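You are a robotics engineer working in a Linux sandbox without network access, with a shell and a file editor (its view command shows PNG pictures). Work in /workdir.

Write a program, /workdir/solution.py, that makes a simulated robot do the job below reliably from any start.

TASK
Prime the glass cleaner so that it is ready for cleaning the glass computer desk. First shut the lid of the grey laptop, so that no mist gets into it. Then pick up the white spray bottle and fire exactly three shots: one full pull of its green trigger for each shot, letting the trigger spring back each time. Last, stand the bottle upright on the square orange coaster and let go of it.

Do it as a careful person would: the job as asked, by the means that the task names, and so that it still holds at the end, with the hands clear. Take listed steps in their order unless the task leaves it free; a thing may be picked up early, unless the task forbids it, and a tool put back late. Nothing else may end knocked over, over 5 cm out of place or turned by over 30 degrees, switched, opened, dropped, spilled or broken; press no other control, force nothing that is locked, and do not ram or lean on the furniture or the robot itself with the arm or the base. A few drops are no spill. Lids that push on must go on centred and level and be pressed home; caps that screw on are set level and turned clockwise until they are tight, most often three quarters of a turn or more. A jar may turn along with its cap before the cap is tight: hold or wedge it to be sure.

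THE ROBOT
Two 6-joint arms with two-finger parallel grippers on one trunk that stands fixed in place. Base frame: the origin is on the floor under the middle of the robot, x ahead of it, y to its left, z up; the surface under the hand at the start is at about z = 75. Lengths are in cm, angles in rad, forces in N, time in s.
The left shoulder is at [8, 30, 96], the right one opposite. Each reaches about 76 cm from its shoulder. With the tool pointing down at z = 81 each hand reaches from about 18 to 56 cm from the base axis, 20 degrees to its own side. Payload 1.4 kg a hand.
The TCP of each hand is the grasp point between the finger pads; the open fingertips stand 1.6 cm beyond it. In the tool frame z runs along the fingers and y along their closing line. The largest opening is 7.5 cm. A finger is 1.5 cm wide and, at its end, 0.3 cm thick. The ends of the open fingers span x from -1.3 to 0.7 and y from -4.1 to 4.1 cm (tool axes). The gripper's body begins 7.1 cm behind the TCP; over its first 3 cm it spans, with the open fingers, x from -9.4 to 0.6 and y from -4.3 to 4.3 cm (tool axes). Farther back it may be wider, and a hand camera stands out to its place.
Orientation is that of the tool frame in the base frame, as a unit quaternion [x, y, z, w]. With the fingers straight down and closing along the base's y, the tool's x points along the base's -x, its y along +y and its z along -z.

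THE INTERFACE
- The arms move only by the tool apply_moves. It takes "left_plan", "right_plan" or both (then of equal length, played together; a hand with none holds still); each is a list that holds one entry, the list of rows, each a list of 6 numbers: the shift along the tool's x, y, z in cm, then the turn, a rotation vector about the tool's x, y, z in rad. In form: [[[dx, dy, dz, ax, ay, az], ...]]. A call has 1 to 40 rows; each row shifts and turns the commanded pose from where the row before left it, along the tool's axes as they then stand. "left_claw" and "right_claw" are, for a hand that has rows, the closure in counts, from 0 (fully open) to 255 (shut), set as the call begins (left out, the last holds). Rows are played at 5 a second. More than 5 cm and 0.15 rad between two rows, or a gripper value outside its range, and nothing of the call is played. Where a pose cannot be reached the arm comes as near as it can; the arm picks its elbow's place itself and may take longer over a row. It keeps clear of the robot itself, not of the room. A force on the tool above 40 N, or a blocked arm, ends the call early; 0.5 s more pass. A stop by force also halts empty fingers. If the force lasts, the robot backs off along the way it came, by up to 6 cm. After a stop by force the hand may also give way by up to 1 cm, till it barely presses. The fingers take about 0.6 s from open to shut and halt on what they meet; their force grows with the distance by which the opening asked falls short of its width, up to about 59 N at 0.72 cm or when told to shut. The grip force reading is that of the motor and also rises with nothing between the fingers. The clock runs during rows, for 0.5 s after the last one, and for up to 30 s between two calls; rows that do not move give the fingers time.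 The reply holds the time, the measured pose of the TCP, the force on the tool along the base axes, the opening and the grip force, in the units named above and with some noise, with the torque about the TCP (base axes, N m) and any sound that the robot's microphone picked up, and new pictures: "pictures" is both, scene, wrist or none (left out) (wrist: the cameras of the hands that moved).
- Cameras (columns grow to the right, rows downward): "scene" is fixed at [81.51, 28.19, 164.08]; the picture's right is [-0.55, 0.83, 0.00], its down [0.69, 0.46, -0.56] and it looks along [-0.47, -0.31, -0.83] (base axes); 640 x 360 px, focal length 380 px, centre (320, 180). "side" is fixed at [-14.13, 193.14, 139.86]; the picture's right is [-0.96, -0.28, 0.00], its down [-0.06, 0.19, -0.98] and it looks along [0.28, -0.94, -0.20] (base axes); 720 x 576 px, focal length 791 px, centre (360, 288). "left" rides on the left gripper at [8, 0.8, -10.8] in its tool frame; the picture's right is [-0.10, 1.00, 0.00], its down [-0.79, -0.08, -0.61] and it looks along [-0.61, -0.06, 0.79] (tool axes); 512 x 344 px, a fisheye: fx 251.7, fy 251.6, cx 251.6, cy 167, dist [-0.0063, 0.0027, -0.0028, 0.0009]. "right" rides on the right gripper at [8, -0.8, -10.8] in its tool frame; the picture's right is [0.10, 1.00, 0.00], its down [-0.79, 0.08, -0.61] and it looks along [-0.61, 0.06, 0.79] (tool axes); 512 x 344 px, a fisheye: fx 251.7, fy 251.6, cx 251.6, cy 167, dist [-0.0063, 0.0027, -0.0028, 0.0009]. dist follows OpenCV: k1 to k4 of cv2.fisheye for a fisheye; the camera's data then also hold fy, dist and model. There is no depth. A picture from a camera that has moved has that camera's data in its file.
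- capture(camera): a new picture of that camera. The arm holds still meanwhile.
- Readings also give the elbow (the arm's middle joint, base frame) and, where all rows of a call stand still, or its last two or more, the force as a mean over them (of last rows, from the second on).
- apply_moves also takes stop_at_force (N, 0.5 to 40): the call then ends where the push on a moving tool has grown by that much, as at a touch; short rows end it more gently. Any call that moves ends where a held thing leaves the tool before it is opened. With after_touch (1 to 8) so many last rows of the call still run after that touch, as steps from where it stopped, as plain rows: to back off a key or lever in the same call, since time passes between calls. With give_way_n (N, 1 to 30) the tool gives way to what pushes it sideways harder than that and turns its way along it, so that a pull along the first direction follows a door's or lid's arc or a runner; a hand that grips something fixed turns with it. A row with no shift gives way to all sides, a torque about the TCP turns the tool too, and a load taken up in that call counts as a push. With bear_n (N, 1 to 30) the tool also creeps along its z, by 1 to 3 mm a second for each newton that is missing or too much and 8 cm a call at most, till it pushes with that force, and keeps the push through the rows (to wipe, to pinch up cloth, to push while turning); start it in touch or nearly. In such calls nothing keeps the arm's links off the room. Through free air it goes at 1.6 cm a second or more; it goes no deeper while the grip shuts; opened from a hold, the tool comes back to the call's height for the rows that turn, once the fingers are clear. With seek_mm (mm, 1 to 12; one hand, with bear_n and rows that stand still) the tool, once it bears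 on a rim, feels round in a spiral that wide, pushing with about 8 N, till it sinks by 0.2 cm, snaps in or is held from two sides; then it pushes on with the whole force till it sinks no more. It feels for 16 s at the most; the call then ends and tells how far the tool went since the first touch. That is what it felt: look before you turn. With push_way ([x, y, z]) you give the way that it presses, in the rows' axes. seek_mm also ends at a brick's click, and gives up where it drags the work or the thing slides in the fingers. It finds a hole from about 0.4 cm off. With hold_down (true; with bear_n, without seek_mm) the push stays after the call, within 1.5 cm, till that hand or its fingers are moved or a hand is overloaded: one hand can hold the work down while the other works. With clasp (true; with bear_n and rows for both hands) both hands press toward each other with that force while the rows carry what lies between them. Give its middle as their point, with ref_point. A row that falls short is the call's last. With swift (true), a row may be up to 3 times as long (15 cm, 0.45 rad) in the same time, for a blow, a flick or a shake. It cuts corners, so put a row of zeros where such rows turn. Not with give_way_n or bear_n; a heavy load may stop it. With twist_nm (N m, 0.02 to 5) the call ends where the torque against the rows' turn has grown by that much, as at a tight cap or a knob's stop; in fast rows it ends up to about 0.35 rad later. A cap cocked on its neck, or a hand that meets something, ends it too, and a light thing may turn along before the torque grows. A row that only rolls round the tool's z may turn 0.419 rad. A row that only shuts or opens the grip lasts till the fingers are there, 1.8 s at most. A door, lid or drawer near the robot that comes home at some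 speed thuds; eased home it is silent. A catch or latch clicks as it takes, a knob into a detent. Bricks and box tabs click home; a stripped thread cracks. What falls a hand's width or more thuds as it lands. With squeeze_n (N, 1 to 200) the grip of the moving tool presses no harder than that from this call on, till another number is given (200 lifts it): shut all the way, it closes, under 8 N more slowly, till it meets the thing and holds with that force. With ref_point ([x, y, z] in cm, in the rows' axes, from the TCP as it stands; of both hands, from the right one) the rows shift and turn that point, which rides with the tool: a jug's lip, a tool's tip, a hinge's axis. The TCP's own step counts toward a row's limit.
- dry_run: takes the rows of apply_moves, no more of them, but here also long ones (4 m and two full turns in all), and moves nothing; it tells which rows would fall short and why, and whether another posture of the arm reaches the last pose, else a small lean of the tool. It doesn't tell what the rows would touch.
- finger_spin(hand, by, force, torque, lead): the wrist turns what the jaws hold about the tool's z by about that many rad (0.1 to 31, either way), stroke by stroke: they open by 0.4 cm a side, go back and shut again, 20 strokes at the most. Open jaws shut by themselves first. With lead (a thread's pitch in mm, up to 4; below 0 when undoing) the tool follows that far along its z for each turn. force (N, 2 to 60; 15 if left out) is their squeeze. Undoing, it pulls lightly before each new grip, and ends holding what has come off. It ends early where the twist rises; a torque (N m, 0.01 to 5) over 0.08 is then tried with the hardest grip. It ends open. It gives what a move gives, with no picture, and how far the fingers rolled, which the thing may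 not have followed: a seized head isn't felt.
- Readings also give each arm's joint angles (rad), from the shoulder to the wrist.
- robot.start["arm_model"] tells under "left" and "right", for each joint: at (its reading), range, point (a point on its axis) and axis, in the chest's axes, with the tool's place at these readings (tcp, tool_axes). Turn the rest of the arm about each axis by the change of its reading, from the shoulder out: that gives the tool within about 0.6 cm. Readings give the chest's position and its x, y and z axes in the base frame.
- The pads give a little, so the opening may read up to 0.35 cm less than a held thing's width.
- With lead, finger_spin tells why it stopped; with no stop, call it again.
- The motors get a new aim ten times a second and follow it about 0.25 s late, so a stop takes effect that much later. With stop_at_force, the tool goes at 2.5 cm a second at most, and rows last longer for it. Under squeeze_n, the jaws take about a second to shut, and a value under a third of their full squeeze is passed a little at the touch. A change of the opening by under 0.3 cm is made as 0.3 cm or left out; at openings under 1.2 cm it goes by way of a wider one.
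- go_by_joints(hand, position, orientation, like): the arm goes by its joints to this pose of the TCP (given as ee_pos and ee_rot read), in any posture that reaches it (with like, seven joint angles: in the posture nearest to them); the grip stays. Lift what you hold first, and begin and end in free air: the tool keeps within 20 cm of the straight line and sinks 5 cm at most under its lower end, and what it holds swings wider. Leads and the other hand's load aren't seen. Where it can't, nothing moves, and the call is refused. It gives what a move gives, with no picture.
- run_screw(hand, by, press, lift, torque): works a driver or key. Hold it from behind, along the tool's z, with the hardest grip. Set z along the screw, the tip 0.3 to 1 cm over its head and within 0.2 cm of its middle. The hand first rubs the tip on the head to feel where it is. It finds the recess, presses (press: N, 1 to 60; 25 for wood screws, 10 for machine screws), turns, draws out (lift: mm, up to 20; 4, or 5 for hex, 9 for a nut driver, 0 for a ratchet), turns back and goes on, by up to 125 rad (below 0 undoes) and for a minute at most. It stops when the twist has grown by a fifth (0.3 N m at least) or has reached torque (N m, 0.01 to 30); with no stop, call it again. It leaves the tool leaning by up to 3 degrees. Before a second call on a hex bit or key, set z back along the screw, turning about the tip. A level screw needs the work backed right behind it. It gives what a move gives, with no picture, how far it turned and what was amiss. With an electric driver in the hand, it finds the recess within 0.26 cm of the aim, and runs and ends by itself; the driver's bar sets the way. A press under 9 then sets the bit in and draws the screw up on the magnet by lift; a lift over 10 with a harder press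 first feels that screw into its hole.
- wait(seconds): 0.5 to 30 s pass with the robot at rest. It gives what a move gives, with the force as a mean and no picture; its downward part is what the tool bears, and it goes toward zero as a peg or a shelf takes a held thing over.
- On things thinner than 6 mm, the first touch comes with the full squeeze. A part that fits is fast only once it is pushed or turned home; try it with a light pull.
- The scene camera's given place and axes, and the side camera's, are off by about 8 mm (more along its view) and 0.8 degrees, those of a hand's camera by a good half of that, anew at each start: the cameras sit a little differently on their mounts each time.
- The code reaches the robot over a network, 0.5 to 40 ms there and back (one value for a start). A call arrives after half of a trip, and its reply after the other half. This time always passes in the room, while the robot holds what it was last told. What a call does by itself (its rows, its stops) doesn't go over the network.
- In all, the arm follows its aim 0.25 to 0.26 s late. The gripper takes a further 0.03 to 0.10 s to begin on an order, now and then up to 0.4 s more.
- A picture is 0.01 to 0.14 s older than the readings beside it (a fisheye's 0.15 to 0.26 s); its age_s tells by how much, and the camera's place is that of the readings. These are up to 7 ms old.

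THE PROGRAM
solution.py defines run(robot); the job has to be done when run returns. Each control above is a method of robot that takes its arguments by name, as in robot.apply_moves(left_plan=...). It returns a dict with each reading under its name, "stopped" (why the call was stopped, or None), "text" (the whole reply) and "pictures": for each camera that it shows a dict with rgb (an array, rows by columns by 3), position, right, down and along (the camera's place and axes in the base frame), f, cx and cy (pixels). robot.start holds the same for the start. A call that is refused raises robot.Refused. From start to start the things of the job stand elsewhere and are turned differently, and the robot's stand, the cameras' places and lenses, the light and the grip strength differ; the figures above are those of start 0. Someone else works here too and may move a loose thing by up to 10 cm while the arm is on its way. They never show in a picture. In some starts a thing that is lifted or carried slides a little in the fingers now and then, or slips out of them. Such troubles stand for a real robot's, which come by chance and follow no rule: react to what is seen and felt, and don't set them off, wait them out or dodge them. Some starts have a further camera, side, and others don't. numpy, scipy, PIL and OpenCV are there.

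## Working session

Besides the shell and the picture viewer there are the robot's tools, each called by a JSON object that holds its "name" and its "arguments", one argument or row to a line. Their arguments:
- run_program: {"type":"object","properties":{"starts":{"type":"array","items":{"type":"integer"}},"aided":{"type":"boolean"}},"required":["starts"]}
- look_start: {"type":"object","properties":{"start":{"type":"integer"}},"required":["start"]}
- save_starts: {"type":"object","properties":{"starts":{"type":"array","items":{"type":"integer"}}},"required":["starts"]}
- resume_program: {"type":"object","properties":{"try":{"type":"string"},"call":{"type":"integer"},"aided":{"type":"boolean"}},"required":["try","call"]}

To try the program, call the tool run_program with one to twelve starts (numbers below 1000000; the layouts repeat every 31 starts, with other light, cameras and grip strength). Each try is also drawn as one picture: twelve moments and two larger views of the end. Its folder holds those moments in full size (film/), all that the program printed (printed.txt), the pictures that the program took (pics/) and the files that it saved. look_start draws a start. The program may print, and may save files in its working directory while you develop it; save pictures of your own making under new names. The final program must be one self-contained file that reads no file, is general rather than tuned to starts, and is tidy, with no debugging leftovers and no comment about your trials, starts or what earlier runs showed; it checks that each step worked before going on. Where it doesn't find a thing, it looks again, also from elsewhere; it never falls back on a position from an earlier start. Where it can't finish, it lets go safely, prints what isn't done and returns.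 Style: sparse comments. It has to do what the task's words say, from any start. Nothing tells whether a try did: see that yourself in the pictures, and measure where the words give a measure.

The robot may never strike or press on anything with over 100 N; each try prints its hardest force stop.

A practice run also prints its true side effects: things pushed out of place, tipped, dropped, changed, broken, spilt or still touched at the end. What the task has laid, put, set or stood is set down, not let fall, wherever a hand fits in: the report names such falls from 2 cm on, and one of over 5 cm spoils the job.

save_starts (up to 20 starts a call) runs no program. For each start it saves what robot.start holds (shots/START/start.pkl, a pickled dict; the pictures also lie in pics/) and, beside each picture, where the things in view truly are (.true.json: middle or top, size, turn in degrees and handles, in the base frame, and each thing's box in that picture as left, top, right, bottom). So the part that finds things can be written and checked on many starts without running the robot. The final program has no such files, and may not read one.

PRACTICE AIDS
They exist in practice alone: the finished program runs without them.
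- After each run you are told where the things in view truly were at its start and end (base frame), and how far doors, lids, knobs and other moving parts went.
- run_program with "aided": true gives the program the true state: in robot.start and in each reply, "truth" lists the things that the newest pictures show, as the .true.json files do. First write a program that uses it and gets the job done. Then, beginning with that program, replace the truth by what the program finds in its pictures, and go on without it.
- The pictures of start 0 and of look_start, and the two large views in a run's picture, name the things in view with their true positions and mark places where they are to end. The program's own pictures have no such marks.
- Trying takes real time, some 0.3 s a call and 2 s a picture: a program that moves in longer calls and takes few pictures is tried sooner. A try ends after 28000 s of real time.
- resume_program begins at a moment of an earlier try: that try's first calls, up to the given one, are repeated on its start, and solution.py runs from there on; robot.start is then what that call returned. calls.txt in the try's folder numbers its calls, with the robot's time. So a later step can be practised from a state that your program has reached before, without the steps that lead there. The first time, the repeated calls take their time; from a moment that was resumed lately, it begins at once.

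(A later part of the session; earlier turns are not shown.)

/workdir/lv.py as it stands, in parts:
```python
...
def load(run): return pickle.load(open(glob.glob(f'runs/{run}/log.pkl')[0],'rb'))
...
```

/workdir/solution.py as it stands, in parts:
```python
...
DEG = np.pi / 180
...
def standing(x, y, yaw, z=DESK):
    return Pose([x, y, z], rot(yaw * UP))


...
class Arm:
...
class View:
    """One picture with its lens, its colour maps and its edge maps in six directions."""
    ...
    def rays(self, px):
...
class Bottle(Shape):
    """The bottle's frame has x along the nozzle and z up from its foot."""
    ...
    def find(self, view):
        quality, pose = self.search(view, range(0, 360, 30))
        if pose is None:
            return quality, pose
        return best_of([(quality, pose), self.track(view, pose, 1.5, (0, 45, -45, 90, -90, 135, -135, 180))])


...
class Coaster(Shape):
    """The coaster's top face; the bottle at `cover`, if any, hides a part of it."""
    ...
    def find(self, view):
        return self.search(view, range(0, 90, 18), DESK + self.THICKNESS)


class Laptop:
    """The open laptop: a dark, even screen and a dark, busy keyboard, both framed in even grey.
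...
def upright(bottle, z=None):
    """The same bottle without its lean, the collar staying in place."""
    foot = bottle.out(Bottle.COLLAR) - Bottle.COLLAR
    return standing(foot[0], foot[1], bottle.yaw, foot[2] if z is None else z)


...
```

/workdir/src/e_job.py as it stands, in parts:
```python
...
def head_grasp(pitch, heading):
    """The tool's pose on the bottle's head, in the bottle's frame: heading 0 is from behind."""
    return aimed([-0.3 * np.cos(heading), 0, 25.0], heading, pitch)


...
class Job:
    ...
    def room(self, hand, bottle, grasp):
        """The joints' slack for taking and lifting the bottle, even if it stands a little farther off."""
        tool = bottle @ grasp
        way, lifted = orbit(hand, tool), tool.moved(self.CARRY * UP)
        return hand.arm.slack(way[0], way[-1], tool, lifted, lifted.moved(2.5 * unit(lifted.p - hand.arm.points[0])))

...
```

{"name": "run_program", "arguments": {
  "starts": [5002,5003,5004,5005,5006,5008,5009,5010,5016]
}}

```text
start 5002: the program ran to its end; ended at 222 s after 126 calls; force stops 0; side effects: none; picture: runs/023_start5002/film.png
truly, at the start (base frame, cm): laptop lid middle [69.7, 9.7, 90.0], turned to 60.0 degrees (shut 0.0, open 115.0); spray bottle middle [42.4, -9.1, 88.5], turned 91.0 degrees; spray bottle trigger middle [42.4, -12.7, 97.5], turned to -0.0 degrees (shut 0.0, open 20.0); band coaster middle [39.7, 3.4, 75.2], turned 80.0 degrees; keyboard middle [34.0, 19.5, 66.9], turned -89.0 degrees; desk sign middle [58.5, 46.0, 78.1], turned -94.0 degrees; keyboard tray middle [36.8, 13.0, 65.2], slid to 21.0 (shut 0.0, open 24.0); computer mouse middle [32.5, -10.5, 67.5], turned -70.0 degrees; note block middle [66.0, -16.0, 77.0], turned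 -93.0 degrees; mobile phone middle [69.0, -18.0, 79.4], turned -75.0 degrees; laptop middle [64.0, 9.7, 78.9], turned -90.0 degrees; laptop stand middle [63.0, 9.5, 76.5], turned -90.0 degrees; monitor middle [63.0, -56.0, 96.2], turned -137.0 degrees; computer disc tray middle [76.5, 32.5, 95.3], slid to 0.0 (shut 0.0, open 13.5); computer middle [76.5, 42.5, 88.1], turned 0.0 degrees; headphones middle [76.5, 43.0, 104.4], turned -20.0 degrees
truly, at the end (base frame, cm): laptop lid middle [64.0, 9.7, 80.3], turned to -0.0 degrees (shut 0.0, open 115.0); spray bottle middle [39.8, 3.3, 88.9], turned 143.0 degrees; spray bottle trigger middle [42.7, 1.0, 97.9], turned to -0.0 degrees (shut 0.0, open 20.0); band coaster middle [39.7, 3.4, 75.2], turned 80.0 degrees; monitor middle [63.0, -56.0, 96.2], turned -137.0 degrees; monitor power button middle [43.5, -71.8, 84.6], slid to -0.0 (shut 0.0, open 0.2); desk sign middle [58.5, 46.0, 78.1], turned -94.0 degrees
truly, parts that move: laptop lid turns from 0 (shut) to 115 (open) degrees: 60 at the start, -0 to 60 on the way, -0 at the end; spray bottle trigger turns from 0 (shut) to 20 (open) degrees: -0 at the start, -0 to 20 on the way, -0 at the end; keyboard tray slides from 0 (shut) to 240 (open) mm: 210 at the start, 210 to 210 on the way, 210 at the end; computer disc tray slides from 0 (shut) to 135 (open) mm: 0 at the start, 0 to 0 on the way, 0 at the end; monitor power button slides from 0 (shut) to 2 (open) mm: -0 at the start, -0 to -0 on the way, -0 at the end; computer power button slides from 0 (shut) to 2 (open) mm: -0 at the start, -0 to -0 on the way, -0 at the end; computer eject button slides from 0 (shut) to 2 (open) mm: -0 at the start, -0 to -0 on the way, -0 at the end
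Done.

start 5003: the program ran to its end; ended at 275 s after 161 calls; force stops 0; side effects: none; picture: runs/023_start5003/film.png
truly, at the start (base frame, cm): laptop lid middle [74.7, 14.7, 90.0], turned to 60.0 degrees (shut 0.0, open 115.0); spray bottle middle [52.1, -10.1, 88.5], turned 41.0 degrees; spray bottle trigger middle [49.4, -12.5, 97.5], turned to -0.0 degrees (shut 0.0, open 20.0); band coaster middle [44.4, 6.7, 75.2], turned -174.0 degrees; keyboard middle [39.0, 24.5, 66.9], turned -89.0 degrees; keyboard tray middle [41.8, 18.0, 65.2], slid to 21.0 (shut 0.0, open 24.0); computer mouse middle [37.5, -5.5, 67.5], turned -70.0 degrees; desk sign middle [63.5, 51.0, 78.1], turned -94.0 degrees; laptop stand middle [68.0, 14.5, 76.5], turned -90.0 degrees; laptop middle [69.0, 14.7, 78.9], turned -90.0 degrees; monitor middle [68.0, -51.0, 96.2], turned -137.0 degrees; monitor power button middle [48.5, -66.8, 84.6], slid to -0.0 (shut 0.0, open 0.2); note block middle [71.0, -11.0, 77.0], turned -93.0 degrees; mobile phone middle [74.0, -13.0, 79.4], turned -75.0 degrees; glasses case middle [5.0, -53.0, 76.9], turned -90.0 degrees
truly, at the end (base frame, cm): laptop lid middle [69.0, 14.7, 80.3], turned to -0.0 degrees (shut 0.0, open 115.0); spray bottle middle [44.3, 6.6, 88.9], turned 163.0 degrees; spray bottle trigger middle [47.8, 5.6, 97.9], turned to -0.0 degrees (shut 0.0, open 20.0); band coaster middle [44.4, 6.7, 75.2], turned -174.0 degrees; monitor power button middle [48.5, -66.8, 84.6], slid to -0.0 (shut 0.0, open 0.2); monitor middle [68.0, -51.0, 96.2], turned -137.0 degrees; glasses case middle [5.0, -53.0, 76.9], turned -90.0 degrees
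truly, parts that move: laptop lid turns from 0 (shut) to 115 (open) degrees: 60 at the start, 0 to 60 on the way, -0 at the end; spray bottle trigger turns from 0 (shut) to 20 (open) degrees: -0 at the start, -0 to 20 on the way, -0 at the end; keyboard tray slides from 0 (shut) to 240 (open) mm: 210 at the start, 210 to 210 on the way, 210 at the end; monitor power button slides from 0 (shut) to 2 (open) mm: -0 at the start, -0 to -0 on the way, -0 at the end; computer disc tray slides from 0 (shut) to 135 (open) mm: 0 at the start, 0 to 0 on the way, 0 at the end
Done.

start 5004: the program ran to its end; ended at 219 s after 130 calls; force stops 0; side effects: none; picture: runs/023_start5004/film.png
truly, at the start (base frame, cm): laptop lid middle [74.7, 14.7, 90.0], turned to 60.0 degrees (shut 0.0, open 115.0); spray bottle middle [52.1, -15.2, 88.5], turned -177.0 degrees; spray bottle trigger middle [55.8, -15.0, 97.5], turned to -0.0 degrees (shut 0.0, open 20.0); band coaster middle [45.4, 4.9, 75.2], turned -157.0 degrees; keyboard middle [39.0, 24.5, 66.9], turned -89.0 degrees; keyboard tray middle [41.8, 18.0, 65.2], slid to 21.0 (shut 0.0, open 24.0); computer mouse middle [37.5, -5.5, 67.5], turned -70.0 degrees; desk sign middle [63.5, 51.0, 78.1], turned -94.0 degrees; laptop stand middle [68.0, 14.5, 76.5], turned -90.0 degrees; laptop middle [69.0, 14.7, 78.9], turned -90.0 degrees; monitor middle [68.0, -51.0, 96.2], turned -137.0 degrees; note block middle [71.0, -11.0, 77.0], turned -93.0 degrees; monitor power button middle [48.5, -66.8, 84.6], slid to -0.0 (shut 0.0, open 0.2); mobile phone middle [74.0, -13.0, 79.4], turned -75.0 degrees; glasses case middle [5.0, -53.0, 76.9], turned -90.0 degrees
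truly, at the end (base frame, cm): laptop lid middle [69.0, 14.7, 80.3], turned to -0.0 degrees (shut 0.0, open 115.0); spray bottle middle [46.3, 5.3, 88.9], turned -140.0 degrees; spray bottle trigger middle [49.1, 7.7, 97.9], turned to -0.0 degrees (shut 0.0, open 20.0); band coaster middle [45.4, 4.9, 75.2], turned -157.0 degrees; monitor power button middle [48.5, -66.8, 84.6], slid to -0.0 (shut 0.0, open 0.2); monitor middle [68.0, -51.0, 96.2], turned -137.0 degrees; glasses case middle [5.0, -53.0, 76.9], turned -90.0 degrees
truly, parts that move: laptop lid turns from 0 (shut) to 115 (open) degrees: 60 at the start, -0 to 60 on the way, -0 at the end; spray bottle trigger turns from 0 (shut) to 20 (open) degrees: -0 at the start, -0 to 20 on the way, -0 at the end; keyboard tray slides from 0 (shut) to 240 (open) mm: 210 at the start, 210 to 210 on the way, 210 at the end; monitor power button slides from 0 (shut) to 2 (open) mm: -0 at the start, -0 to -0 on the way, -0 at the end; computer disc tray slides from 0 (shut) to 135 (open) mm: 0 at the start, 0 to 0 on the way, 0 at the end
Done.

start 5005: the program ran to its end; ended at 214 s after 128 calls; force stops 0; side effects: none; picture: runs/023_start5005/film.png
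truly, at the start (base frame, cm): laptop lid middle [64.7, 9.7, 90.0], turned to 60.0 degrees (shut 0.0, open 115.0); spray bottle middle [42.2, -23.3, 88.5], turned -176.0 degrees; spray bottle trigger middle [45.9, -23.0, 97.5], turned to -0.0 degrees (shut 0.0, open 20.0); band coaster middle [37.3, -11.1, 75.2], turned 1.0 degrees; desk sign middle [53.5, 46.0, 78.1], turned -94.0 degrees; keyboard middle [29.0, 19.5, 66.9], turned -89.0 degrees; computer mouse middle [27.5, -10.5, 67.5], turned -70.0 degrees; laptop middle [59.0, 9.7, 78.9], turned -90.0 degrees; laptop stand middle [58.0, 9.5, 76.5], turned -90.0 degrees; keyboard tray middle [31.8, 13.0, 65.2], slid to 21.0 (shut 0.0, open 24.0); computer middle [71.5, 42.5, 88.1], turned 0.0 degrees; note block middle [61.0, -16.0, 77.0], turned -93.0 degrees; headphones middle [71.5, 43.0, 104.4], turned -20.0 degrees; mobile phone middle [64.0, -18.0, 79.4], turned -75.0 degrees; computer power button middle [76.5, 26.7, 99.4], slid to -0.0 (shut 0.0, open 0.2); monitor middle [58.0, -56.0, 96.2], turned -137.0 degrees
truly, at the end (base frame, cm): laptop lid middle [59.1, 9.7, 80.3], turned to -0.0 degrees (shut 0.0, open 115.0); spray bottle middle [37.7, -11.1, 88.9], turned -150.0 degrees; spray bottle trigger middle [40.9, -9.3, 97.9], turned to -0.0 degrees (shut 0.0, open 20.0); band coaster middle [37.3, -11.1, 75.2], turned 1.0 degrees; monitor middle [58.0, -56.0, 96.2], turned -137.0 degrees; desk sign middle [53.5, 46.0, 78.1], turned -94.0 degrees; monitor power button middle [38.5, -71.8, 84.6], slid to -0.0 (shut 0.0, open 0.2); headphones middle [71.5, 43.0, 104.4], turned -20.0 degrees
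truly, parts that move: laptop lid turns from 0 (shut) to 115 (open) degrees: 60 at the start, -0 to 60 on the way, -0 at the end; spray bottle trigger turns from 0 (shut) to 20 (open) degrees: -0 at the start, -0 to 20 on the way, -0 at the end; keyboard tray slides from 0 (shut) to 240 (open) mm: 210 at the start, 210 to 210 on the way, 210 at the end; computer power button slides from 0 (shut) to 2 (open) mm: -0 at the start, -0 to -0 on the way, -0 at the end; looper clear footswitch slides from 0 (shut) to 4 (open) mm: -0 at the start, -0 to -0 on the way, -0 at the end; monitor power button slides from 0 (shut) to 2 (open) mm: -0 at the start, -0 to -0 on the way, -0 at the end; computer disc tray slides from 0 (shut) to 135 (open) mm: 0 at the start, 0 to 0 on the way, 0 at the end
Done.

start 5006: the program ran to its end; ended at 806 s after 565 calls; force stops 0; side effects: glass spray tipped; glass spray on the floor; picture: runs/023_start5006/film.png
truly, at the start (base frame, cm): laptop lid middle [74.7, 14.7, 90.0], turned to 60.0 degrees (shut 0.0, open 115.0); spray bottle middle [51.7, -15.2, 88.5], turned -101.0 degrees; spray bottle trigger middle [52.4, -11.6, 97.5], turned to -0.0 degrees (shut 0.0, open 20.0); band coaster middle [46.7, 16.4, 75.2], turned 28.0 degrees; keyboard middle [39.0, 24.5, 66.9], turned -89.0 degrees; keyboard tray middle [41.8, 18.0, 65.2], slid to 21.0 (shut 0.0, open 24.0); computer mouse middle [37.5, -5.5, 67.5], turned -70.0 degrees; desk sign middle [63.5, 51.0, 78.1], turned -94.0 degrees; laptop stand middle [68.0, 14.5, 76.5], turned -90.0 degrees; laptop middle [69.0, 14.7, 78.9], turned -90.0 degrees; monitor middle [68.0, -51.0, 96.2], turned -137.0 degrees; monitor power button middle [48.5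, -66.8, 84.6], slid to -0.0 (shut 0.0, open 0.2); note block middle [71.0, -11.0, 77.0], turned -93.0 degrees; mobile phone middle [74.0, -13.0, 79.4], turned -75.0 degrees; glasses case middle [5.0, -53.0, 76.9], turned -90.0 degrees
truly, at the end (base frame, cm): laptop lid middle [69.1, 14.7, 80.3], turned to -0.0 degrees (shut 0.0, open 115.0); spray bottle middle [8.8, -28.9, 2.8], turned 91.0 degrees; band coaster middle [46.7, 16.4, 75.2], turned 28.0 degrees; monitor power button middle [48.5, -66.8, 84.6], slid to -0.0 (shut 0.0, open 0.2); monitor middle [68.0, -51.0, 96.2], turned -137.0 degrees; glasses case middle [5.0, -53.0, 76.9], turned -90.0 degrees; keyboard middle [39.2, 24.5, 66.9], turned -89.0 degrees
truly, parts that move: laptop lid turns from 0 (shut) to 115 (open) degrees: 60 at the start, -0 to 60 on the way, -0 at the end; spray bottle trigger turns from 0 (shut) to 20 (open) degrees: -0 at the start, -0 to 20 on the way, -0 at the end; keyboard tray slides from 0 (shut) to 240 (open) mm: 210 at the start, 206.8 to 210 on the way, 206.8 at the end; monitor power button slides from 0 (shut) to 2 (open) mm: -0 at the start, -0 to -0 on the way, -0 at the end
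Setback: the right arm cannot reach [ 47.  16. 102.].
Setback: the right arm cannot reach [ 47.  16. 102.].
Setback: the right arm cannot reach [ 47.  15. 102.].
Setback: I cannot find the bottle standing on the desk.
Setback: I cannot find the bottle standing on the desk.
Setback: I cannot find the bottle standing on the desk.
Setback: I cannot find the bottle standing on the desk.
Setback: I cannot find the bottle standing on the desk.
Setback: I cannot find the bottle standing on the desk.
Setback: I cannot find the bottle standing on the desk.
Setback: I cannot find the bottle standing on the desk.
Setback: I cannot find the bottle standing on the desk.
Not done: the bottle is not on the coaster.

start 5008: the program ran to its end; ended at 199 s after 105 calls; force stops 0; side effects: none; picture: runs/023_start5008/film.png
truly, at the start (base frame, cm): laptop lid middle [69.7, 14.7, 90.0], turned to 60.0 degrees (shut 0.0, open 115.0); spray bottle middle [39.7, -13.3, 88.5], turned -131.0 degrees; spray bottle trigger middle [42.1, -10.5, 97.5], turned to -0.0 degrees (shut 0.0, open 20.0); band coaster middle [41.7, 6.5, 75.2], turned -50.0 degrees; keyboard middle [34.0, 24.5, 66.9], turned -89.0 degrees; keyboard tray middle [36.8, 18.0, 65.2], slid to 21.0 (shut 0.0, open 24.0); desk sign middle [58.5, 51.0, 78.1], turned -94.0 degrees; laptop middle [64.0, 14.7, 78.9], turned -90.0 degrees; laptop stand middle [63.0, 14.5, 76.5], turned -90.0 degrees; monitor middle [63.0, -51.0, 96.2], turned -137.0 degrees; computer mouse middle [32.5, -5.5, 67.5], turned -70.0 degrees; note block middle [66.0, -11.0, 77.0], turned -93.0 degrees; mobile phone middle [69.0, -13.0, 79.4], turned -75.0 degrees; monitor power button middle [43.5, -66.8, 84.6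], slid to -0.0 (shut 0.0, open 0.2); computer middle [76.5, 47.5, 88.1], turned 0.0 degrees; headphones middle [76.5, 48.0, 104.4], turned -20.0 degrees
truly, at the end (base frame, cm): laptop lid middle [64.0, 14.7, 80.3], turned to -0.0 degrees (shut 0.0, open 115.0); spray bottle middle [42.1, 6.8, 88.9], turned -131.0 degrees; spray bottle trigger middle [44.4, 9.5, 97.9], turned to -0.0 degrees (shut 0.0, open 20.0); band coaster middle [41.7, 6.5, 75.2], turned -50.0 degrees; monitor middle [63.0, -51.0, 96.2], turned -137.0 degrees; monitor power button middle [43.5, -66.8, 84.6], slid to -0.0 (shut 0.0, open 0.2); desk sign middle [58.5, 51.0, 78.1], turned -94.0 degrees
truly, parts that move: laptop lid turns from 0 (shut) to 115 (open) degrees: 60 at the start, -0 to 60 on the way, -0 at the end; spray bottle trigger turns from 0 (shut) to 20 (open) degrees: -0 at the start, -0 to 20 on the way, -0 at the end; keyboard tray slides from 0 (shut) to 240 (open) mm: 210 at the start, 210 to 210 on the way, 210 at the end; monitor power button slides from 0 (shut) to 2 (open) mm: -0 at the start, -0 to -0 on the way, -0 at the end; computer disc tray slides from 0 (shut) to 135 (open) mm: 0 at the start, 0 to 0 on the way, 0 at the end
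Done.

start 5009: the program ran to its end; ended at 376 s after 222 calls; force stops 0; side effects: none; picture: runs/023_start5009/film.png
truly, at the start (base frame, cm): laptop lid middle [69.7, 14.7, 90.0], turned to 60.0 degrees (shut 0.0, open 115.0); spray bottle middle [39.9, -12.1, 88.5], turned -58.0 degrees; spray bottle trigger middle [37.9, -9.0, 97.5], turned to -0.0 degrees (shut 0.0, open 20.0); band coaster middle [42.0, 10.1, 75.2], turned 167.0 degrees; keyboard middle [34.0, 24.5, 66.9], turned -89.0 degrees; keyboard tray middle [36.8, 18.0, 65.2], slid to 21.0 (shut 0.0, open 24.0); laptop middle [64.0, 14.7, 78.9], turned -90.0 degrees; laptop stand middle [63.0, 14.5, 76.5], turned -90.0 degrees; desk sign middle [58.5, 51.0, 78.1], turned -94.0 degrees; computer mouse middle [32.5, -5.5, 67.5], turned -70.0 degrees; monitor middle [63.0, -51.0, 96.2], turned -137.0 degrees; note block middle [66.0, -11.0, 77.0], turned -93.0 degrees; mobile phone middle [69.0, -13.0, 79.4], turned -75.0 degrees; computer disc tray middle [76.5, 37.5, 95.3], slid to 0.0 (shut 0.0, open 13.5); computer middle [76.5, 47.5, 88.1], turned 0.0 degrees; computer eject button middle [81.5, 31.7, 92.8], slid to -0.0 (shut 0.0, open 0.2)
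truly, at the end (base frame, cm): laptop lid middle [64.0, 14.7, 80.3], turned to -0.0 degrees (shut 0.0, open 115.0); spray bottle middle [41.8, 10.5, 88.9], turned -130.0 degrees; spray bottle trigger middle [44.1, 13.3, 97.9], turned to -0.0 degrees (shut 0.0, open 20.0); band coaster middle [42.0, 10.1, 75.2], turned 167.0 degrees; monitor middle [63.0, -51.0, 96.2], turned -137.0 degrees; monitor power button middle [43.5, -66.8, 84.6], slid to -0.0 (shut 0.0, open 0.2); desk sign middle [58.5, 51.0, 78.1], turned -94.0 degrees
truly, parts that move: laptop lid turns from 0 (shut) to 115 (open) degrees: 60 at the start, -0 to 60 on the way, -0 at the end; spray bottle trigger turns from 0 (shut) to 20 (open) degrees: -0 at the start, -0 to 20 on the way, -0 at the end; keyboard tray slides from 0 (shut) to 240 (open) mm: 210 at the start, 210 to 210 on the way, 210 at the end; computer disc tray slides from 0 (shut) to 135 (open) mm: 0 at the start, 0 to 0 on the way, 0 at the end; computer eject button slides from 0 (shut) to 2 (open) mm: -0 at the start, -0 to -0 on the way, -0 at the end; monitor power button slides from 0 (shut) to 2 (open) mm: -0 at the start, -0 to -0 on the way, -0 at the end; computer power button slides from 0 (shut) to 2 (open) mm: -0 at the start, -0 to -0 on the way, -0 at the end
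Setback: the left arm stopped early (stopped in row 8 (left hand): the held thing left the tool; the commanded pose is now the measured one).
Setback: the right arm stopped early (stopped in row 17 (right hand): the arm was blocked; the commanded pose is now the measured one).
Done.

start 5010: the program ran to its end; ended at 211 s after 114 calls; force stops 0; side effects: none; picture: runs/023_start5010/film.png
truly, at the start (base frame, cm): laptop lid middle [74.7, 9.7, 90.0], turned to 60.0 degrees (shut 0.0, open 115.0); spray bottle middle [44.8, -5.9, 88.5], turned -107.0 degrees; spray bottle trigger middle [45.8, -2.4, 97.5], turned to -0.0 degrees (shut 0.0, open 20.0); band coaster middle [45.8, 13.1, 75.2], turned -113.0 degrees; keyboard middle [39.0, 19.5, 66.9], turned -89.0 degrees; computer mouse middle [37.5, -10.5, 67.5], turned -70.0 degrees; keyboard tray middle [41.8, 13.0, 65.2], slid to 21.0 (shut 0.0, open 24.0); desk sign middle [63.5, 46.0, 78.1], turned -94.0 degrees; note block middle [71.0, -16.0, 77.0], turned -93.0 degrees; laptop stand middle [68.0, 9.5, 76.5], turned -90.0 degrees; laptop middle [69.0, 9.7, 78.9], turned -90.0 degrees; mobile phone middle [74.0, -18.0, 79.4], turned -75.0 degrees; monitor middle [68.0, -56.0, 96.2], turned -137.0 degrees; monitor power button middle [48.5, -71.8, 84.6], slid to -0.0 (shut 0.0, open 0.2); computer middle [81.5, 42.5, 88.1], turned 0.0 degrees
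truly, at the end (base frame, cm): laptop lid middle [69.0, 9.7, 80.3], turned to -0.0 degrees (shut 0.0, open 115.0); spray bottle middle [46.4, 13.7, 88.9], turned -133.0 degrees; spray bottle trigger middle [48.9, 16.4, 97.9], turned to -0.0 degrees (shut 0.0, open 20.0); band coaster middle [45.8, 13.1, 75.2], turned -113.0 degrees; monitor middle [68.0, -56.0, 96.2], turned -137.0 degrees; monitor power button middle [48.5, -71.8, 84.6], slid to -0.0 (shut 0.0, open 0.2); glasses case middle [5.0, -58.0, 76.9], turned -90.0 degrees
truly, parts that move: laptop lid turns from 0 (shut) to 115 (open) degrees: 60 at the start, -0 to 60 on the way, -0 at the end; spray bottle trigger turns from 0 (shut) to 20 (open) degrees: -0 at the start, -0 to 20 on the way, -0 at the end; keyboard tray slides from 0 (shut) to 240 (open) mm: 210 at the start, 210 to 210 on the way, 210 at the end; monitor power button slides from 0 (shut) to 2 (open) mm: -0 at the start, -0 to -0 on the way, -0 at the end; looper clear footswitch slides from 0 (shut) to 4 (open) mm: -0 at the start, -0 to -0 on the way, -0 at the end; computer disc tray slides from 0 (shut) to 135 (open) mm: 0 at the start, 0 to 0 on the way, 0 at the end
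Done.

start 5016: the program ran to its end; ended at 370 s after 223 calls; force stops 0; side effects: none; picture: runs/023_start5016/film.png
truly, at the start (base frame, cm): laptop lid middle [69.7, 14.7, 90.0], turned to 60.0 degrees (shut 0.0, open 115.0); spray bottle middle [47.1, -10.0, 88.5], turned -60.0 degrees; spray bottle trigger middle [45.2, -6.8, 97.5], turned to -0.0 degrees (shut 0.0, open 20.0); band coaster middle [40.1, 17.8, 75.2], turned -101.0 degrees; keyboard middle [34.0, 24.5, 66.9], turned -89.0 degrees; keyboard tray middle [36.8, 18.0, 65.2], slid to 21.0 (shut 0.0, open 24.0); laptop middle [64.0, 14.7, 78.9], turned -90.0 degrees; laptop stand middle [63.0, 14.5, 76.5], turned -90.0 degrees; desk sign middle [58.5, 51.0, 78.1], turned -94.0 degrees; computer mouse middle [32.5, -5.5, 67.5], turned -70.0 degrees; monitor middle [63.0, -51.0, 96.2], turned -137.0 degrees; note block middle [66.0, -11.0, 77.0], turned -93.0 degrees; mobile phone middle [69.0, -13.0, 79.4], turned -75.0 degrees; computer middle [76.5, 47.5, 88.1], turned 0.0 degrees; headphones middle [76.5, 48.0, 104.4], turned -20.0 degrees
truly, at the end (base frame, cm): laptop lid middle [64.1, 14.7, 80.3], turned to -0.0 degrees (shut 0.0, open 115.0); spray bottle middle [40.2, 18.9, 88.9], turned -122.0 degrees; spray bottle trigger middle [42.1, 22.0, 97.9], turned to -0.0 degrees (shut 0.0, open 20.0); band coaster middle [40.1, 17.9, 75.2], turned -101.0 degrees; monitor middle [63.0, -51.0, 96.2], turned -137.0 degrees; monitor power button middle [43.5, -66.8, 84.6], slid to -0.0 (shut 0.0, open 0.2); desk sign middle [58.5, 51.0, 78.1], turned -94.0 degrees
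truly, parts that move: laptop lid turns from 0 (shut) to 115 (open) degrees: 60 at the start, -0 to 60 on the way, -0 at the end; spray bottle trigger turns from 0 (shut) to 20 (open) degrees: -0 at the start, -0 to 20 on the way, -0 at the end; keyboard tray slides from 0 (shut) to 240 (open) mm: 210 at the start, 210 to 210 on the way, 210 at the end; monitor power button slides from 0 (shut) to 2 (open) mm: -0 at the start, -0 to -0 on the way, -0 at the end; computer disc tray slides from 0 (shut) to 135 (open) mm: 0 at the start, 0 to 0 on the way, 0 at the end; computer power button slides from 0 (shut) to 2 (open) mm: -0 at the start, -0 to -0 on the way, -0 at the end; computer eject button slides from 0 (shut) to 2 (open) mm: -0 at the start, -0 to -0 on the way, -0 at the end
Setback: the left arm stopped early (stopped in row 8 (left hand): the held thing left the tool; the commanded pose is now the measured one).
Setback: the left arm stopped early (stopped in row 7 (left hand): the held thing left the tool; the commanded pose is now the measured one).
Done.
```

View /workdir/runs/023_start5006/film.png

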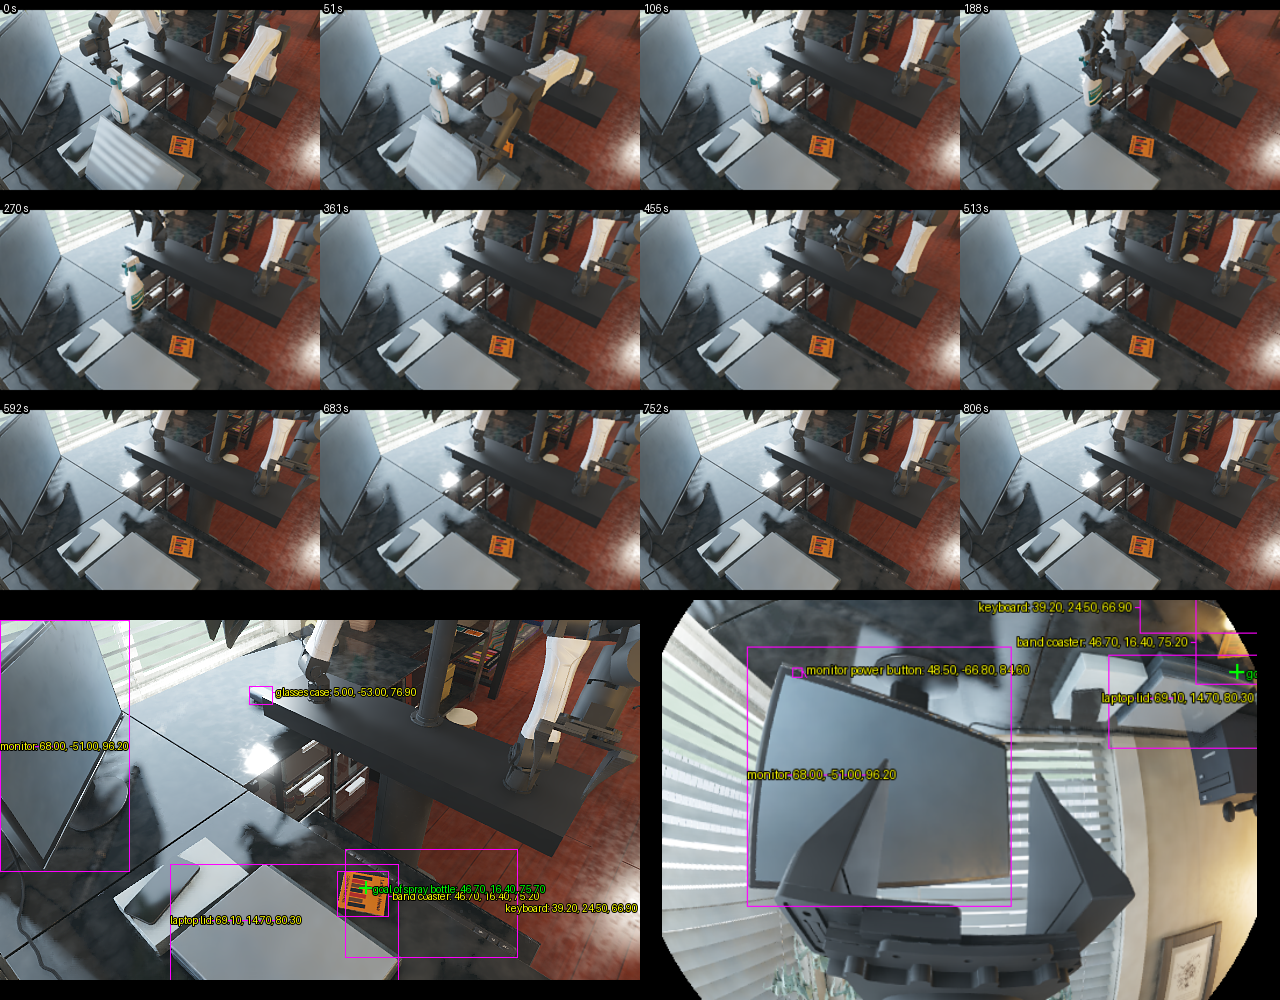

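```bash
cd /workdir; cp solution.py solution_final_v1.py; awk '$4!="wait"{printf "%s:%s:%s ", $1,$2,substr($4,1,1)} END{print ""}' runs/023_start5006/calls.txt | cut -c1-3300; ls runs/023_start5006/pics | grep png | head -80 | tr '\n' ' '; echo; cat build.sh; cat dev.py | head -80
```

```text
1:2.3:a 3:6.3:a 5:7.3:c 6:9.4:a 8:13.3:a 10:14.3:c 11:17.1:a 13:18.1:c 14:21.7:a 16:22.7:c 17:26.8:a 19:27.8:c 20:32.1:a 22:33.1:c 23:37.5:a 25:44.1:a 26:47.0:a 28:51.0:a 30:58.1:a 32:66.7:a 33:74.2:a 34:81.7:a 35:85.3:a 37:89.8:a 39:95.7:a 41:98.3:a 42:101.0:a 44:102.0:c 45:106.3:a 47:107.3:c 48:111.0:a 50:112.0:c 51:116.3:a 53:119.9:a 55:120.9:c 56:123.5:c 57:127.2:a 59:128.2:c 60:133.4:a 62:134.4:c 63:136.0:a 65:137.7:a 67:138.7:c 68:140.2:a 70:142.0:a 72:143.0:c 73:145.5:a 74:145.5:c 75:148.0:a 77:149.8:g 79:150.8:c 80:158.1:a 82:159.8:g 84:160.8:c 85:166.9:a 87:167.9:c 88:169.9:a 90:170.9:c 91:172.8:a 93:173.8:c 94:174.8:a 96:175.8:c 97:178.1:a 99:179.1:c 100:182.5:a 101:184.6:a 102:184.6:c 103:188.0:a 104:190.1:a 105:190.2:c 106:193.8:a 107:195.9:a 108:198.8:a 110:206.4:a 112:207.4:c 113:209.6:a 115:211.4:g 116:212.2:g 117:212.9:g 119:216.7:a 121:219.6:a 122:222.9:a 124:227.1:a 126:228.1:c 127:230.0:c 128:235.1:a 130:236.1:c 131:240.9:a 133:241.9:c 134:243.4:a 136:244.5:c 137:246.0:a 139:247.0:c 140:249.5:a 141:249.5:c 142:252.0:a 144:253.0:c 145:253.8:a 147:254.9:c 148:257.1:a 150:259.0:g 151:259.8:g 153:263.5:a 155:266.6:a 156:269.9:a 158:273.9:a 160:274.9:c 161:276.7:c 162:281.7:a 164:282.8:c 165:287.1:a 167:288.1:c 168:289.6:a 170:290.6:c 171:292.1:a 173:293.1:c 174:295.6:a 175:295.6:c 176:298.2:a 178:299.9:g 180:300.9:c 181:301.7:a 183:302.7:c 184:305.0:a 186:306.9:g 187:307.6:g 188:308.4:g 190:312.1:a 192:315.0:a 193:318.4:a 195:322.3:a 197:323.3:c 198:325.9:a 200:326.9:c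 201:329.5:a 203:333.1:a 205:334.1:c 206:334.1:c 207:336.8:a 209:340.1:a 211:341.1:c 212:343.5:a 214:344.5:c 215:347.3:a 217:348.3:c 218:352.1:a 220:355.9:a 222:356.9:c 223:360.7:a 225:364.1:a 227:365.2:c 228:367.5:a 230:370.9:a 232:371.9:c 233:372.6:a 235:376.0:a 237:377.0:c 238:377.1:c 239:379.6:a 241:380.7:c 242:383.2:a 244:386.8:a 246:387.8:c 247:387.8:c 248:390.5:a 250:393.8:a 252:394.8:c 253:397.2:a 255:398.2:c 256:401.0:a 258:402.0:c 259:405.8:a 261:409.5:a 263:410.6:c 264:414.3:a 266:417.9:a 268:418.9:c 269:421.3:a 271:424.6:a 273:425.6:c 274:426.4:a 276:429.7:a 278:430.7:c 279:430.8:c 280:433.4:a 282:434.4:c 283:437.0:a 285:440.5:a 287:441.5:c 288:441.6:c 289:444.2:a 291:447.5:a 293:448.6:c 294:450.9:a 296:451.9:c 297:454.7:a 299:455.7:c 300:459.5:a 302:463.2:a 304:464.3:c 305:468.1:a 307:471.4:a 309:472.4:c 310:474.8:a 312:478.1:a 314:479.1:c 315:479.9:a 317:483.2:a 319:484.3:c 320:484.3:c 321:486.9:a 323:487.9:c 324:490.5:a 326:494.1:a 328:495.1:c 329:495.1:c 330:497.7:a 332:501.1:a 334:502.1:c 335:504.5:a 337:505.5:c 338:508.3:a 340:509.3:c 341:513.1:a 343:516.8:a 345:517.8:c 346:521.6:a 348:525.0:a 350:526.0:c 351:528.3:a 353:531.7:a 355:532.7:c 356:533.5:a 358:536.8:a 360:537.8:c 361:537.9:c 362:540.5:a 364:541.5:c 365:544.1:a 367:547.6:a 369:548.6:c 370:548.7:c 371:551.4:a 373:554.7:a 375:555.7:c 376:558.1:a 378:559.1:c 379:561.9:a 381:562.9:c 382:566.7:a 384:570.5:a 386:571.5:c 387:575.3:a 389:578.6:a 391:579.6:c 392:582.0:a 394:585.4:a 396:586.4:c 397:587.2:a 399:590.5:a 401:591.5:c 402:591.6:c 403:594.2:a 405:595.2:c 406:597.8:a 408:601.4:a 410:602.4:c 411:602.4:c 412:605.1:a 414:608.4:a 416:609.4:c 417:611.8:a 419:612.8:c 420:615.6:a 422:616.6:c 423:620.5:a 425:624.2:a 427:625.2:c 428:629.0:a 430:632.4:a 432:633.4:c 433:635.8:a 435:639.1:a 437
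000_left.png 000_right.png 000_scene.png 000_side.png 006_left.png 012_right.png 015_left.png 019_left.png 023_left.png 027_right.png 059_left.png 063_scene.png 066_left.png 072_right.png 073_scene.png 076_right.png 080_right.png 085_right.png 091_right.png 093_right.png 099_right.png 105_right.png 109_left.png 112_left.png 115_left.png 119_left.png 122_left.png 125_left.png 129_left.png 137_scene.png 152_scene.png 153_scene.png 156_right.png 159_right.png 163_right.png 166_right.png 168_right.png 171_right.png 174_scene.png 188_scene.png 189_scene.png 192_right.png 195_right.png 198_right.png 202_right.png 204_right.png 209_right.png 212_scene.png 227_scene.png 230_left.png 235_right.png 236_side.png 242_left.png 245_right.png 248_left.png 253_right.png 259_left.png 264_right.png 269_scene.png 270_scene.png 273_left.png 278_right.png 279_side.png 284_left.png 288_right.png 291_left.png 296_right.png 302_left.png 307_right.png 312_scene.png 313_scene.png 316_left.png 321_right.png 322_side.png 327_left.png 330_right.png 334_left.png 339_right.png 344_left.png 350_right.png 
cat src/a_base.py src/b_shapes.py src/d_hand.py src/e_job.py > /tmp/all.py
if [ "$1" = final ]; then grep -v -E '^\s*(note\(|TAG\[0\] =)' /tmp/all.py > solution.py; else cat /tmp/all.py dev.py > solution.py; fi
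python -c "import solution"; wc -l solution.py


# ---- dev harness
import pickle
_run = run
LOG = []
class Tap:
    def __init__(s, robot):
        s.r = robot; s.start = robot.start; s.Refused = robot.Refused; s.last = robot.start; s.n = 0; s.seen = {t['name']: t for t in robot.start.get('truth', [])}
    def __getattr__(s, k):
        f = getattr(s.r, k)
        def g(**kw):
            r = f(**kw); s.n += 1
            if 'clock' in r: s.last = r
            if 'truth' in r: s.seen.update({t['name']: t for t in r['truth']})
            extra = [l for l in r['text'].split('\n') if l.startswith(('heard',))]
            if extra and extra != ['heard: click'] or r.get('stopped') or 'reach' in r['text']: print('   #', s.n, extra, r.get('stopped'), [l for l in r['text'].split('\n') if 'reach' in l])
            LOG.append(dict(n=s.n, call=k, kw={a: b for a, b in kw.items() if 'plan' not in a}, tag=TAG[0], state={h.side: dict(aim=h.aim, meant=h.meant, load=h.load, way=h.way, mount=h.mount, trim=h.trim, droop=h.droop) for h in HANDS}, reply={a: b for a, b in r.items() if a != 'text' or k != 'capture'}))
            return r
        return g
TAG = ['']
HANDS = []
_init = Hand.__init__
def _spy(self, *a):
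    _init(self, *a); HANDS.append(self)
Hand.__init__ = _spy
NOTES = []
def note(*a):
    NOTES.append((len(LOG), a))
def run(robot):
    global TAP
    TAP = Tap(robot)
    try:
        _run(TAP)
    except Exception:
        import traceback; print(traceback.format_exc()[-700:])
    pickle.dump(dict(log=LOG, notes=NOTES, start=robot.start), open('log.pkl', 'wb'))
```

```bash
cd /workdir; python3 -c "
from PIL import Image
ims=[Image.open(f'runs/023_start5006/pics/{n}_scene.png').crop((180,60,460,330)) for n in ['073','137','152','174','188','212','227']]
W,H=ims[0].size
m=Image.new('RGB',(4*W,2*H))
for i,im in enumerate(ims): m.paste(im,((i%4)*W,(i//4)*H))
m.save('v/m5006.png')
"
cat > t40.py <<'E'
import json, sys, numpy as np
from PIL import Image
import solution as S
def pic(d,n):
    j=json.load(open(f'{d}/pics/{n}.json')); j['rgb']=np.array(Image.open(f'{d}/pics/{n}.png').convert('RGB')); return j
d='runs/023_start5006'
B=S.Bottle()
for n in ['073','137','152','174','188','212']:
    v=S.View(pic(d,n+'_scene'))
    q,b=B.find(v)
    u=S.upright(b,S.DESK)
    qc,c=S.Coaster(B,u).find(v)
    print(n, round(q,2), b.p.round(1), round(b.yaw/S.DEG), 'tilt',round(b.tilt/S.DEG,1), 'coaster',round(qc,2), c.p.round(1))
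L=S.Laptop()
for n in ['015_left','019_left','023_left','027_right']:
    q,p,a=L.find(S.View(pic(d,n))); print(n, round(q,2), p.p.round(1), round(p.yaw/S.DEG), round(a/S.DEG))
E
python3 t40.py; cat runs/023_start5006/pics/073_scene.json | head -c 600
```

```text
073 0.5 [ 51.8 -15.6  73.5] 78 tilt 1.0 coaster 0.97 [46.9 16.2 74.3]
137 0.61 [ 39.6 -18.2  74.9] 5 tilt 0.4 coaster 0.97 [47.4 16.5 75.2]
152 0.69 [ 41.7 -15.9  73.6] 6 tilt 0.8 coaster 0.97 [46.9 16.2 74.3]
174 0.62 [ 40.2 -16.5  75.9] 7 tilt 0.5 coaster 0.97 [47.4 16.5 75.2]
188 0.71 [ 40.9 -16.2  73.7] 8 tilt 0.5 coaster 0.97 [47.4 16.5 75.2]
212 0.61 [ 40.1 -16.8  76.4] 8 tilt 0.6 coaster 0.97 [47.4 16.5 75.2]
015_left 0.43 [68.4 11.9 79.8] 0 58
019_left 0.45 [69.  11.6 79.8] 0 60
023_left 0.41 [68.7 13.1 79.8] 0 59
027_right 0.52 [66.8 17.5 79.8] 3 62
{"position": [92.59, 42.88, 150.37], "right": [-0.6436, 0.7653, 0.0], "down": [0.5279, 0.444, -0.724], "along": [-0.5541, -0.466, -0.6898], "f": 435.1, "cx": 320.0, "cy": 180.0, "age_s": 0.096}
```

View /workdir/v/m5006.png

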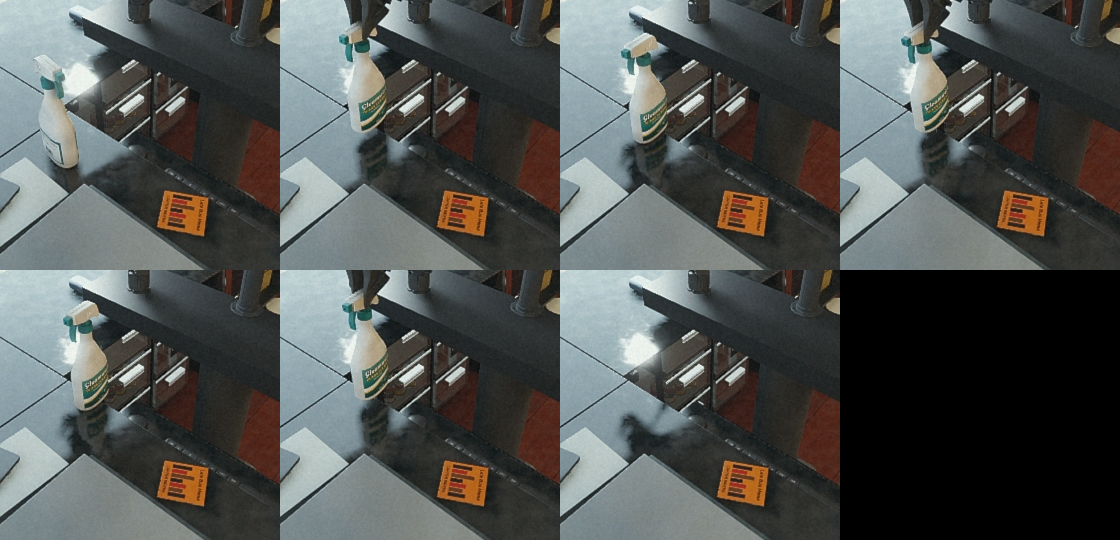

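```bash
cd /workdir; grep -n "note(" src/e_job.py | head -30; cat ed.py; cat stub.py | head -30; ls shots | tr '\n' ' '; cat > t41.py <<'E'
import pickle, numpy as np, glob
import solution as S
from solution import *
start=pickle.load(open(sorted(glob.glob('shots/*/start.pkl'))[0],'rb'))
class H:
    def __init__(s,side): s.side=side; s.sign=1 if side=='left' else -1; s.arm=Arm(start,side)
job=Job.__new__(Job); job.hands=(H('left'),H('right'))
for hand in job.hands:
  for c in [(46.7,16.4),(45.8,13.1),(40.1,17.8),(37.3,-11.1),(47,20),(35,20)]:
    out=[]
    for pitch in (40,30,22):
        g=head_grasp(pitch*DEG,0)
        r=[(round(job.room(hand,standing(*c,-hand.sign*y*DEG),g),2),y) for y in range(0,91,10)]
        out.append((pitch,float(max(r)[0]),max(r)[1]))
    print(hand.side,c,out)
E
python3 t41.py
```

```text
103:            note("find", what, best[0])
122:            note("sight", hand.side, quality, bottle.p, bottle.axes, expected.p, expected.axes)
139:            note("shut", quality)
168:        note("lid", hinge.into(hand.pose.p))
205:            note("grasp", behind[0], behind[1].side, front[0], front[1].side)
257:        note("slid", self.grasp.out(collar) - Bottle.COLLAR)
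284:            note("down", short)
328:            note("pinch", off)
338:        note("gap", hand.gap)
366:            note("miss", quality, other, (coaster.p - foot) * [1, 1, 0], bottle.tilt / DEG)
def sub(f,a,b):
    f='src/'+f+'.py';s=open(f).read();assert s.count(a)==1,(f,a,s.count(a));open(f,'w').write(s.replace(a,b))
def between(f,a,b,new):
    f='src/'+f+'.py';s=open(f).read();assert s.count(a)==1,(a,s.count(a));i=s.index(a);j=s.index(b,i+1);open(f,'w').write(s[:i]+new+s[j:])


def truth(name):
    return TAP.seen[name]
def _lap(self):
    x,y,_=truth('laptop')['centre']; self.laptop=standing(x,y,0,79.8)
def _things(self):
    t=truth('spray bottle'); self.bottle=standing(*t['centre'][:2],(t['yaw']+180)*DEG)@Pose([-.3,0,0],np.eye(3))
    t=truth('band coaster'); self.coaster=standing(*t['centre'][:2],t['yaw']*DEG,75.4)
Job.find_laptop=_lap;Job.find_things=_things
np.set_printoptions(suppress=True)
0 1 10 11 12 13 14 15 16 17 18 19 2 20 2000 2001 2002 2003 2004 2005 2006 2007 2008 2009 2010 2011 2012 2013 2014 2015 2016 2017 2018 2019 2020 2021 2022 2023 2024 2025 2026 2027 2028 2029 2030 2031 2032 2033 2034 2035 2036 2037 2038 2039 2040 2041 2042 2043 2044 2045 2046 2047 2048 2049 2050 2051 2052 2053 2054 2055 2056 2057 2058 2059 21 22 23 24 25 26 27 28 29 3 30 4 5 6 7 8 9 left (46.7, 16.4) [(40, 0.83, 20), (30, 0.87, 40), (22, 0.72, 40)]
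left (45.8, 13.1) [(40, 0.83, 20), (30, 0.89, 0), (22, 0.74, 0)]
left (40.1, 17.8) [(40, 0.7, 20), (30, 0.71, 40), (22, 0.57, 40)]
left (37.3, -11.1) [(40, 0.9, 50), (30, 1.09, 70), (22, 0.96, 70)]
left (47, 20) [(40, 0.82, 10), (30, 0.81, 30), (22, 0.69, 40)]
left (35, 20) [(40, 0.56, 20), (30, 0.57, 30), (22, 0.47, 40)]
right (46.7, 16.4) [(40, -1.0, 90), (30, 0.8, 50), (22, 1.12, 50)]
right (45.8, 13.1) [(40, 0.55, 50), (30, 1.08, 50), (22, 1.19, 60)]
right (40.1, 17.8) [(40, 0.53, 50), (30, 1.07, 60), (22, 1.17, 60)]
right (37.3, -11.1) [(40, 0.71, 30), (30, 0.72, 10), (22, 0.58, 10)]
right (47, 20) [(40, -1.0, 90), (30, -1.0, 90), (22, 0.86, 50)]
right (35, 20) [(40, 0.69, 60), (30, 1.15, 60), (22, 1.15, 70)]
```

```bash
cd /workdir; python3 - <<'E'
import json,glob,numpy as np
t=json.load(open(glob.glob('shots/0/**/*scene*.true.json',recursive=True)[0]))
t=t if isinstance(t,list) else t.get('things',t)
for x in t:
    print({k:x[k] for k in x if k in('name','centre','size','yaw')})
rows=[]
for s in range(31):
    T={}
    for f in glob.glob(f'shots/{s}/**/*.true.json',recursive=True):
        t=json.load(open(f)); t=t if isinstance(t,list) else t.get('things',t)
        T.update({x['name']:x for x in t})
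    L,b,c=T['laptop']['centre'],T['spray bottle'],T['band coaster']['centre']
    rows.append([s,L[0],L[1],b['centre'][0],b['centre'][1],b['yaw'],c[0],c[1]])
rows=np.array(rows); np.save('layouts.npy',rows)
print('bottle-laptop x',(rows[:,3]-rows[:,1]).min(),(rows[:,3]-rows[:,1]).max(),'y',rows[:,4].min(),rows[:,4].max())
print('coaster-laptop x',(rows[:,6]-rows[:,1]).min(),(rows[:,6]-rows[:,1]).max(),'y',rows[:,7].min(),rows[:,7].max())
import solution as S
from PIL import Image
j=json.load(open('runs/023_start5006/pics/227_scene.json')); j['rgb']=np.array(Image.open('runs/023_start5006/pics/227_scene.png').convert('RGB'))
v=S.View(j)
for px in [(180+68,60+110),(180+135,60+150)]:
    r=v.rays(np.array(px,float)); print('edge',(v.eye.p+r*(75-v.eye.p[2])/r[2]).round(1))
E
```

```text
{'name': 'laptop lid', 'centre': [69.7, 14.7, 90.0]}
{'name': 'spray bottle', 'centre': [39.7, -14.6, 88.5], 'size': [11.1, 5.8, 27.0], 'yaw': -11.0}
{'name': 'spray bottle trigger', 'centre': [36.1, -13.8, 97.5]}
{'name': 'band coaster', 'centre': [41.5, 6.4, 75.2], 'size': [9.5, 9.5, 0.4], 'yaw': -130.0}
{'name': 'keyboard', 'centre': [34.0, 24.5, 66.9], 'size': [44.0, 13.5, 2.6], 'yaw': -89.0}
{'name': 'keyboard tray', 'centre': [36.8, 18.0, 65.2]}
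{'name': 'desk sign', 'centre': [58.5, 51.0, 78.1], 'size': [20.0, 3.6, 6.2], 'yaw': -94.0}
{'name': 'laptop', 'centre': [64.0, 14.7, 78.9], 'size': [32.5, 23.5, 1.8], 'yaw': -90.0}
{'name': 'laptop stand', 'centre': [63.0, 14.5, 76.5], 'size': [33.0, 26.0, 3.0], 'yaw': -90.0}
{'name': 'monitor', 'centre': [63.0, -51.0, 96.2], 'size': [56.0, 14.4, 42.5], 'yaw': -137.0}
{'name': 'computer mouse', 'centre': [32.5, -5.5, 67.5], 'size': [6.3, 11.2, 3.8], 'yaw': -70.0}
{'name': 'note block', 'centre': [66.0, -11.0, 77.0], 'size': [15.0, 22.0, 4.0], 'yaw': -93.0}
{'name': 'mobile phone', 'centre': [69.0, -13.0, 79.4], 'size': [7.3, 15.2, 0.9], 'yaw': -75.0}
{'name': 'monitor power button', 'centre': [43.5, -66.8, 84.6]}
{'name': 'computer', 'centre': [76.5, 47.5, 88.1], 'size': [17.0, 31.0, 26.2], 'yaw': 0.0}
{'name': 'headphones', 'centre': [76.5, 48.0, 104.4], 'size': [14.5, 16.1, 6.5], 'yaw': -20.0}
bottle-laptop x -25.200000000000003 -16.5 y -26.3 -0.6
coaster-laptop x -24.9 -21.200000000000003 y -11.1 19.2
edge [ 41.2 -24.4  75. ]
edge [40.6 -2.2 75. ]
```

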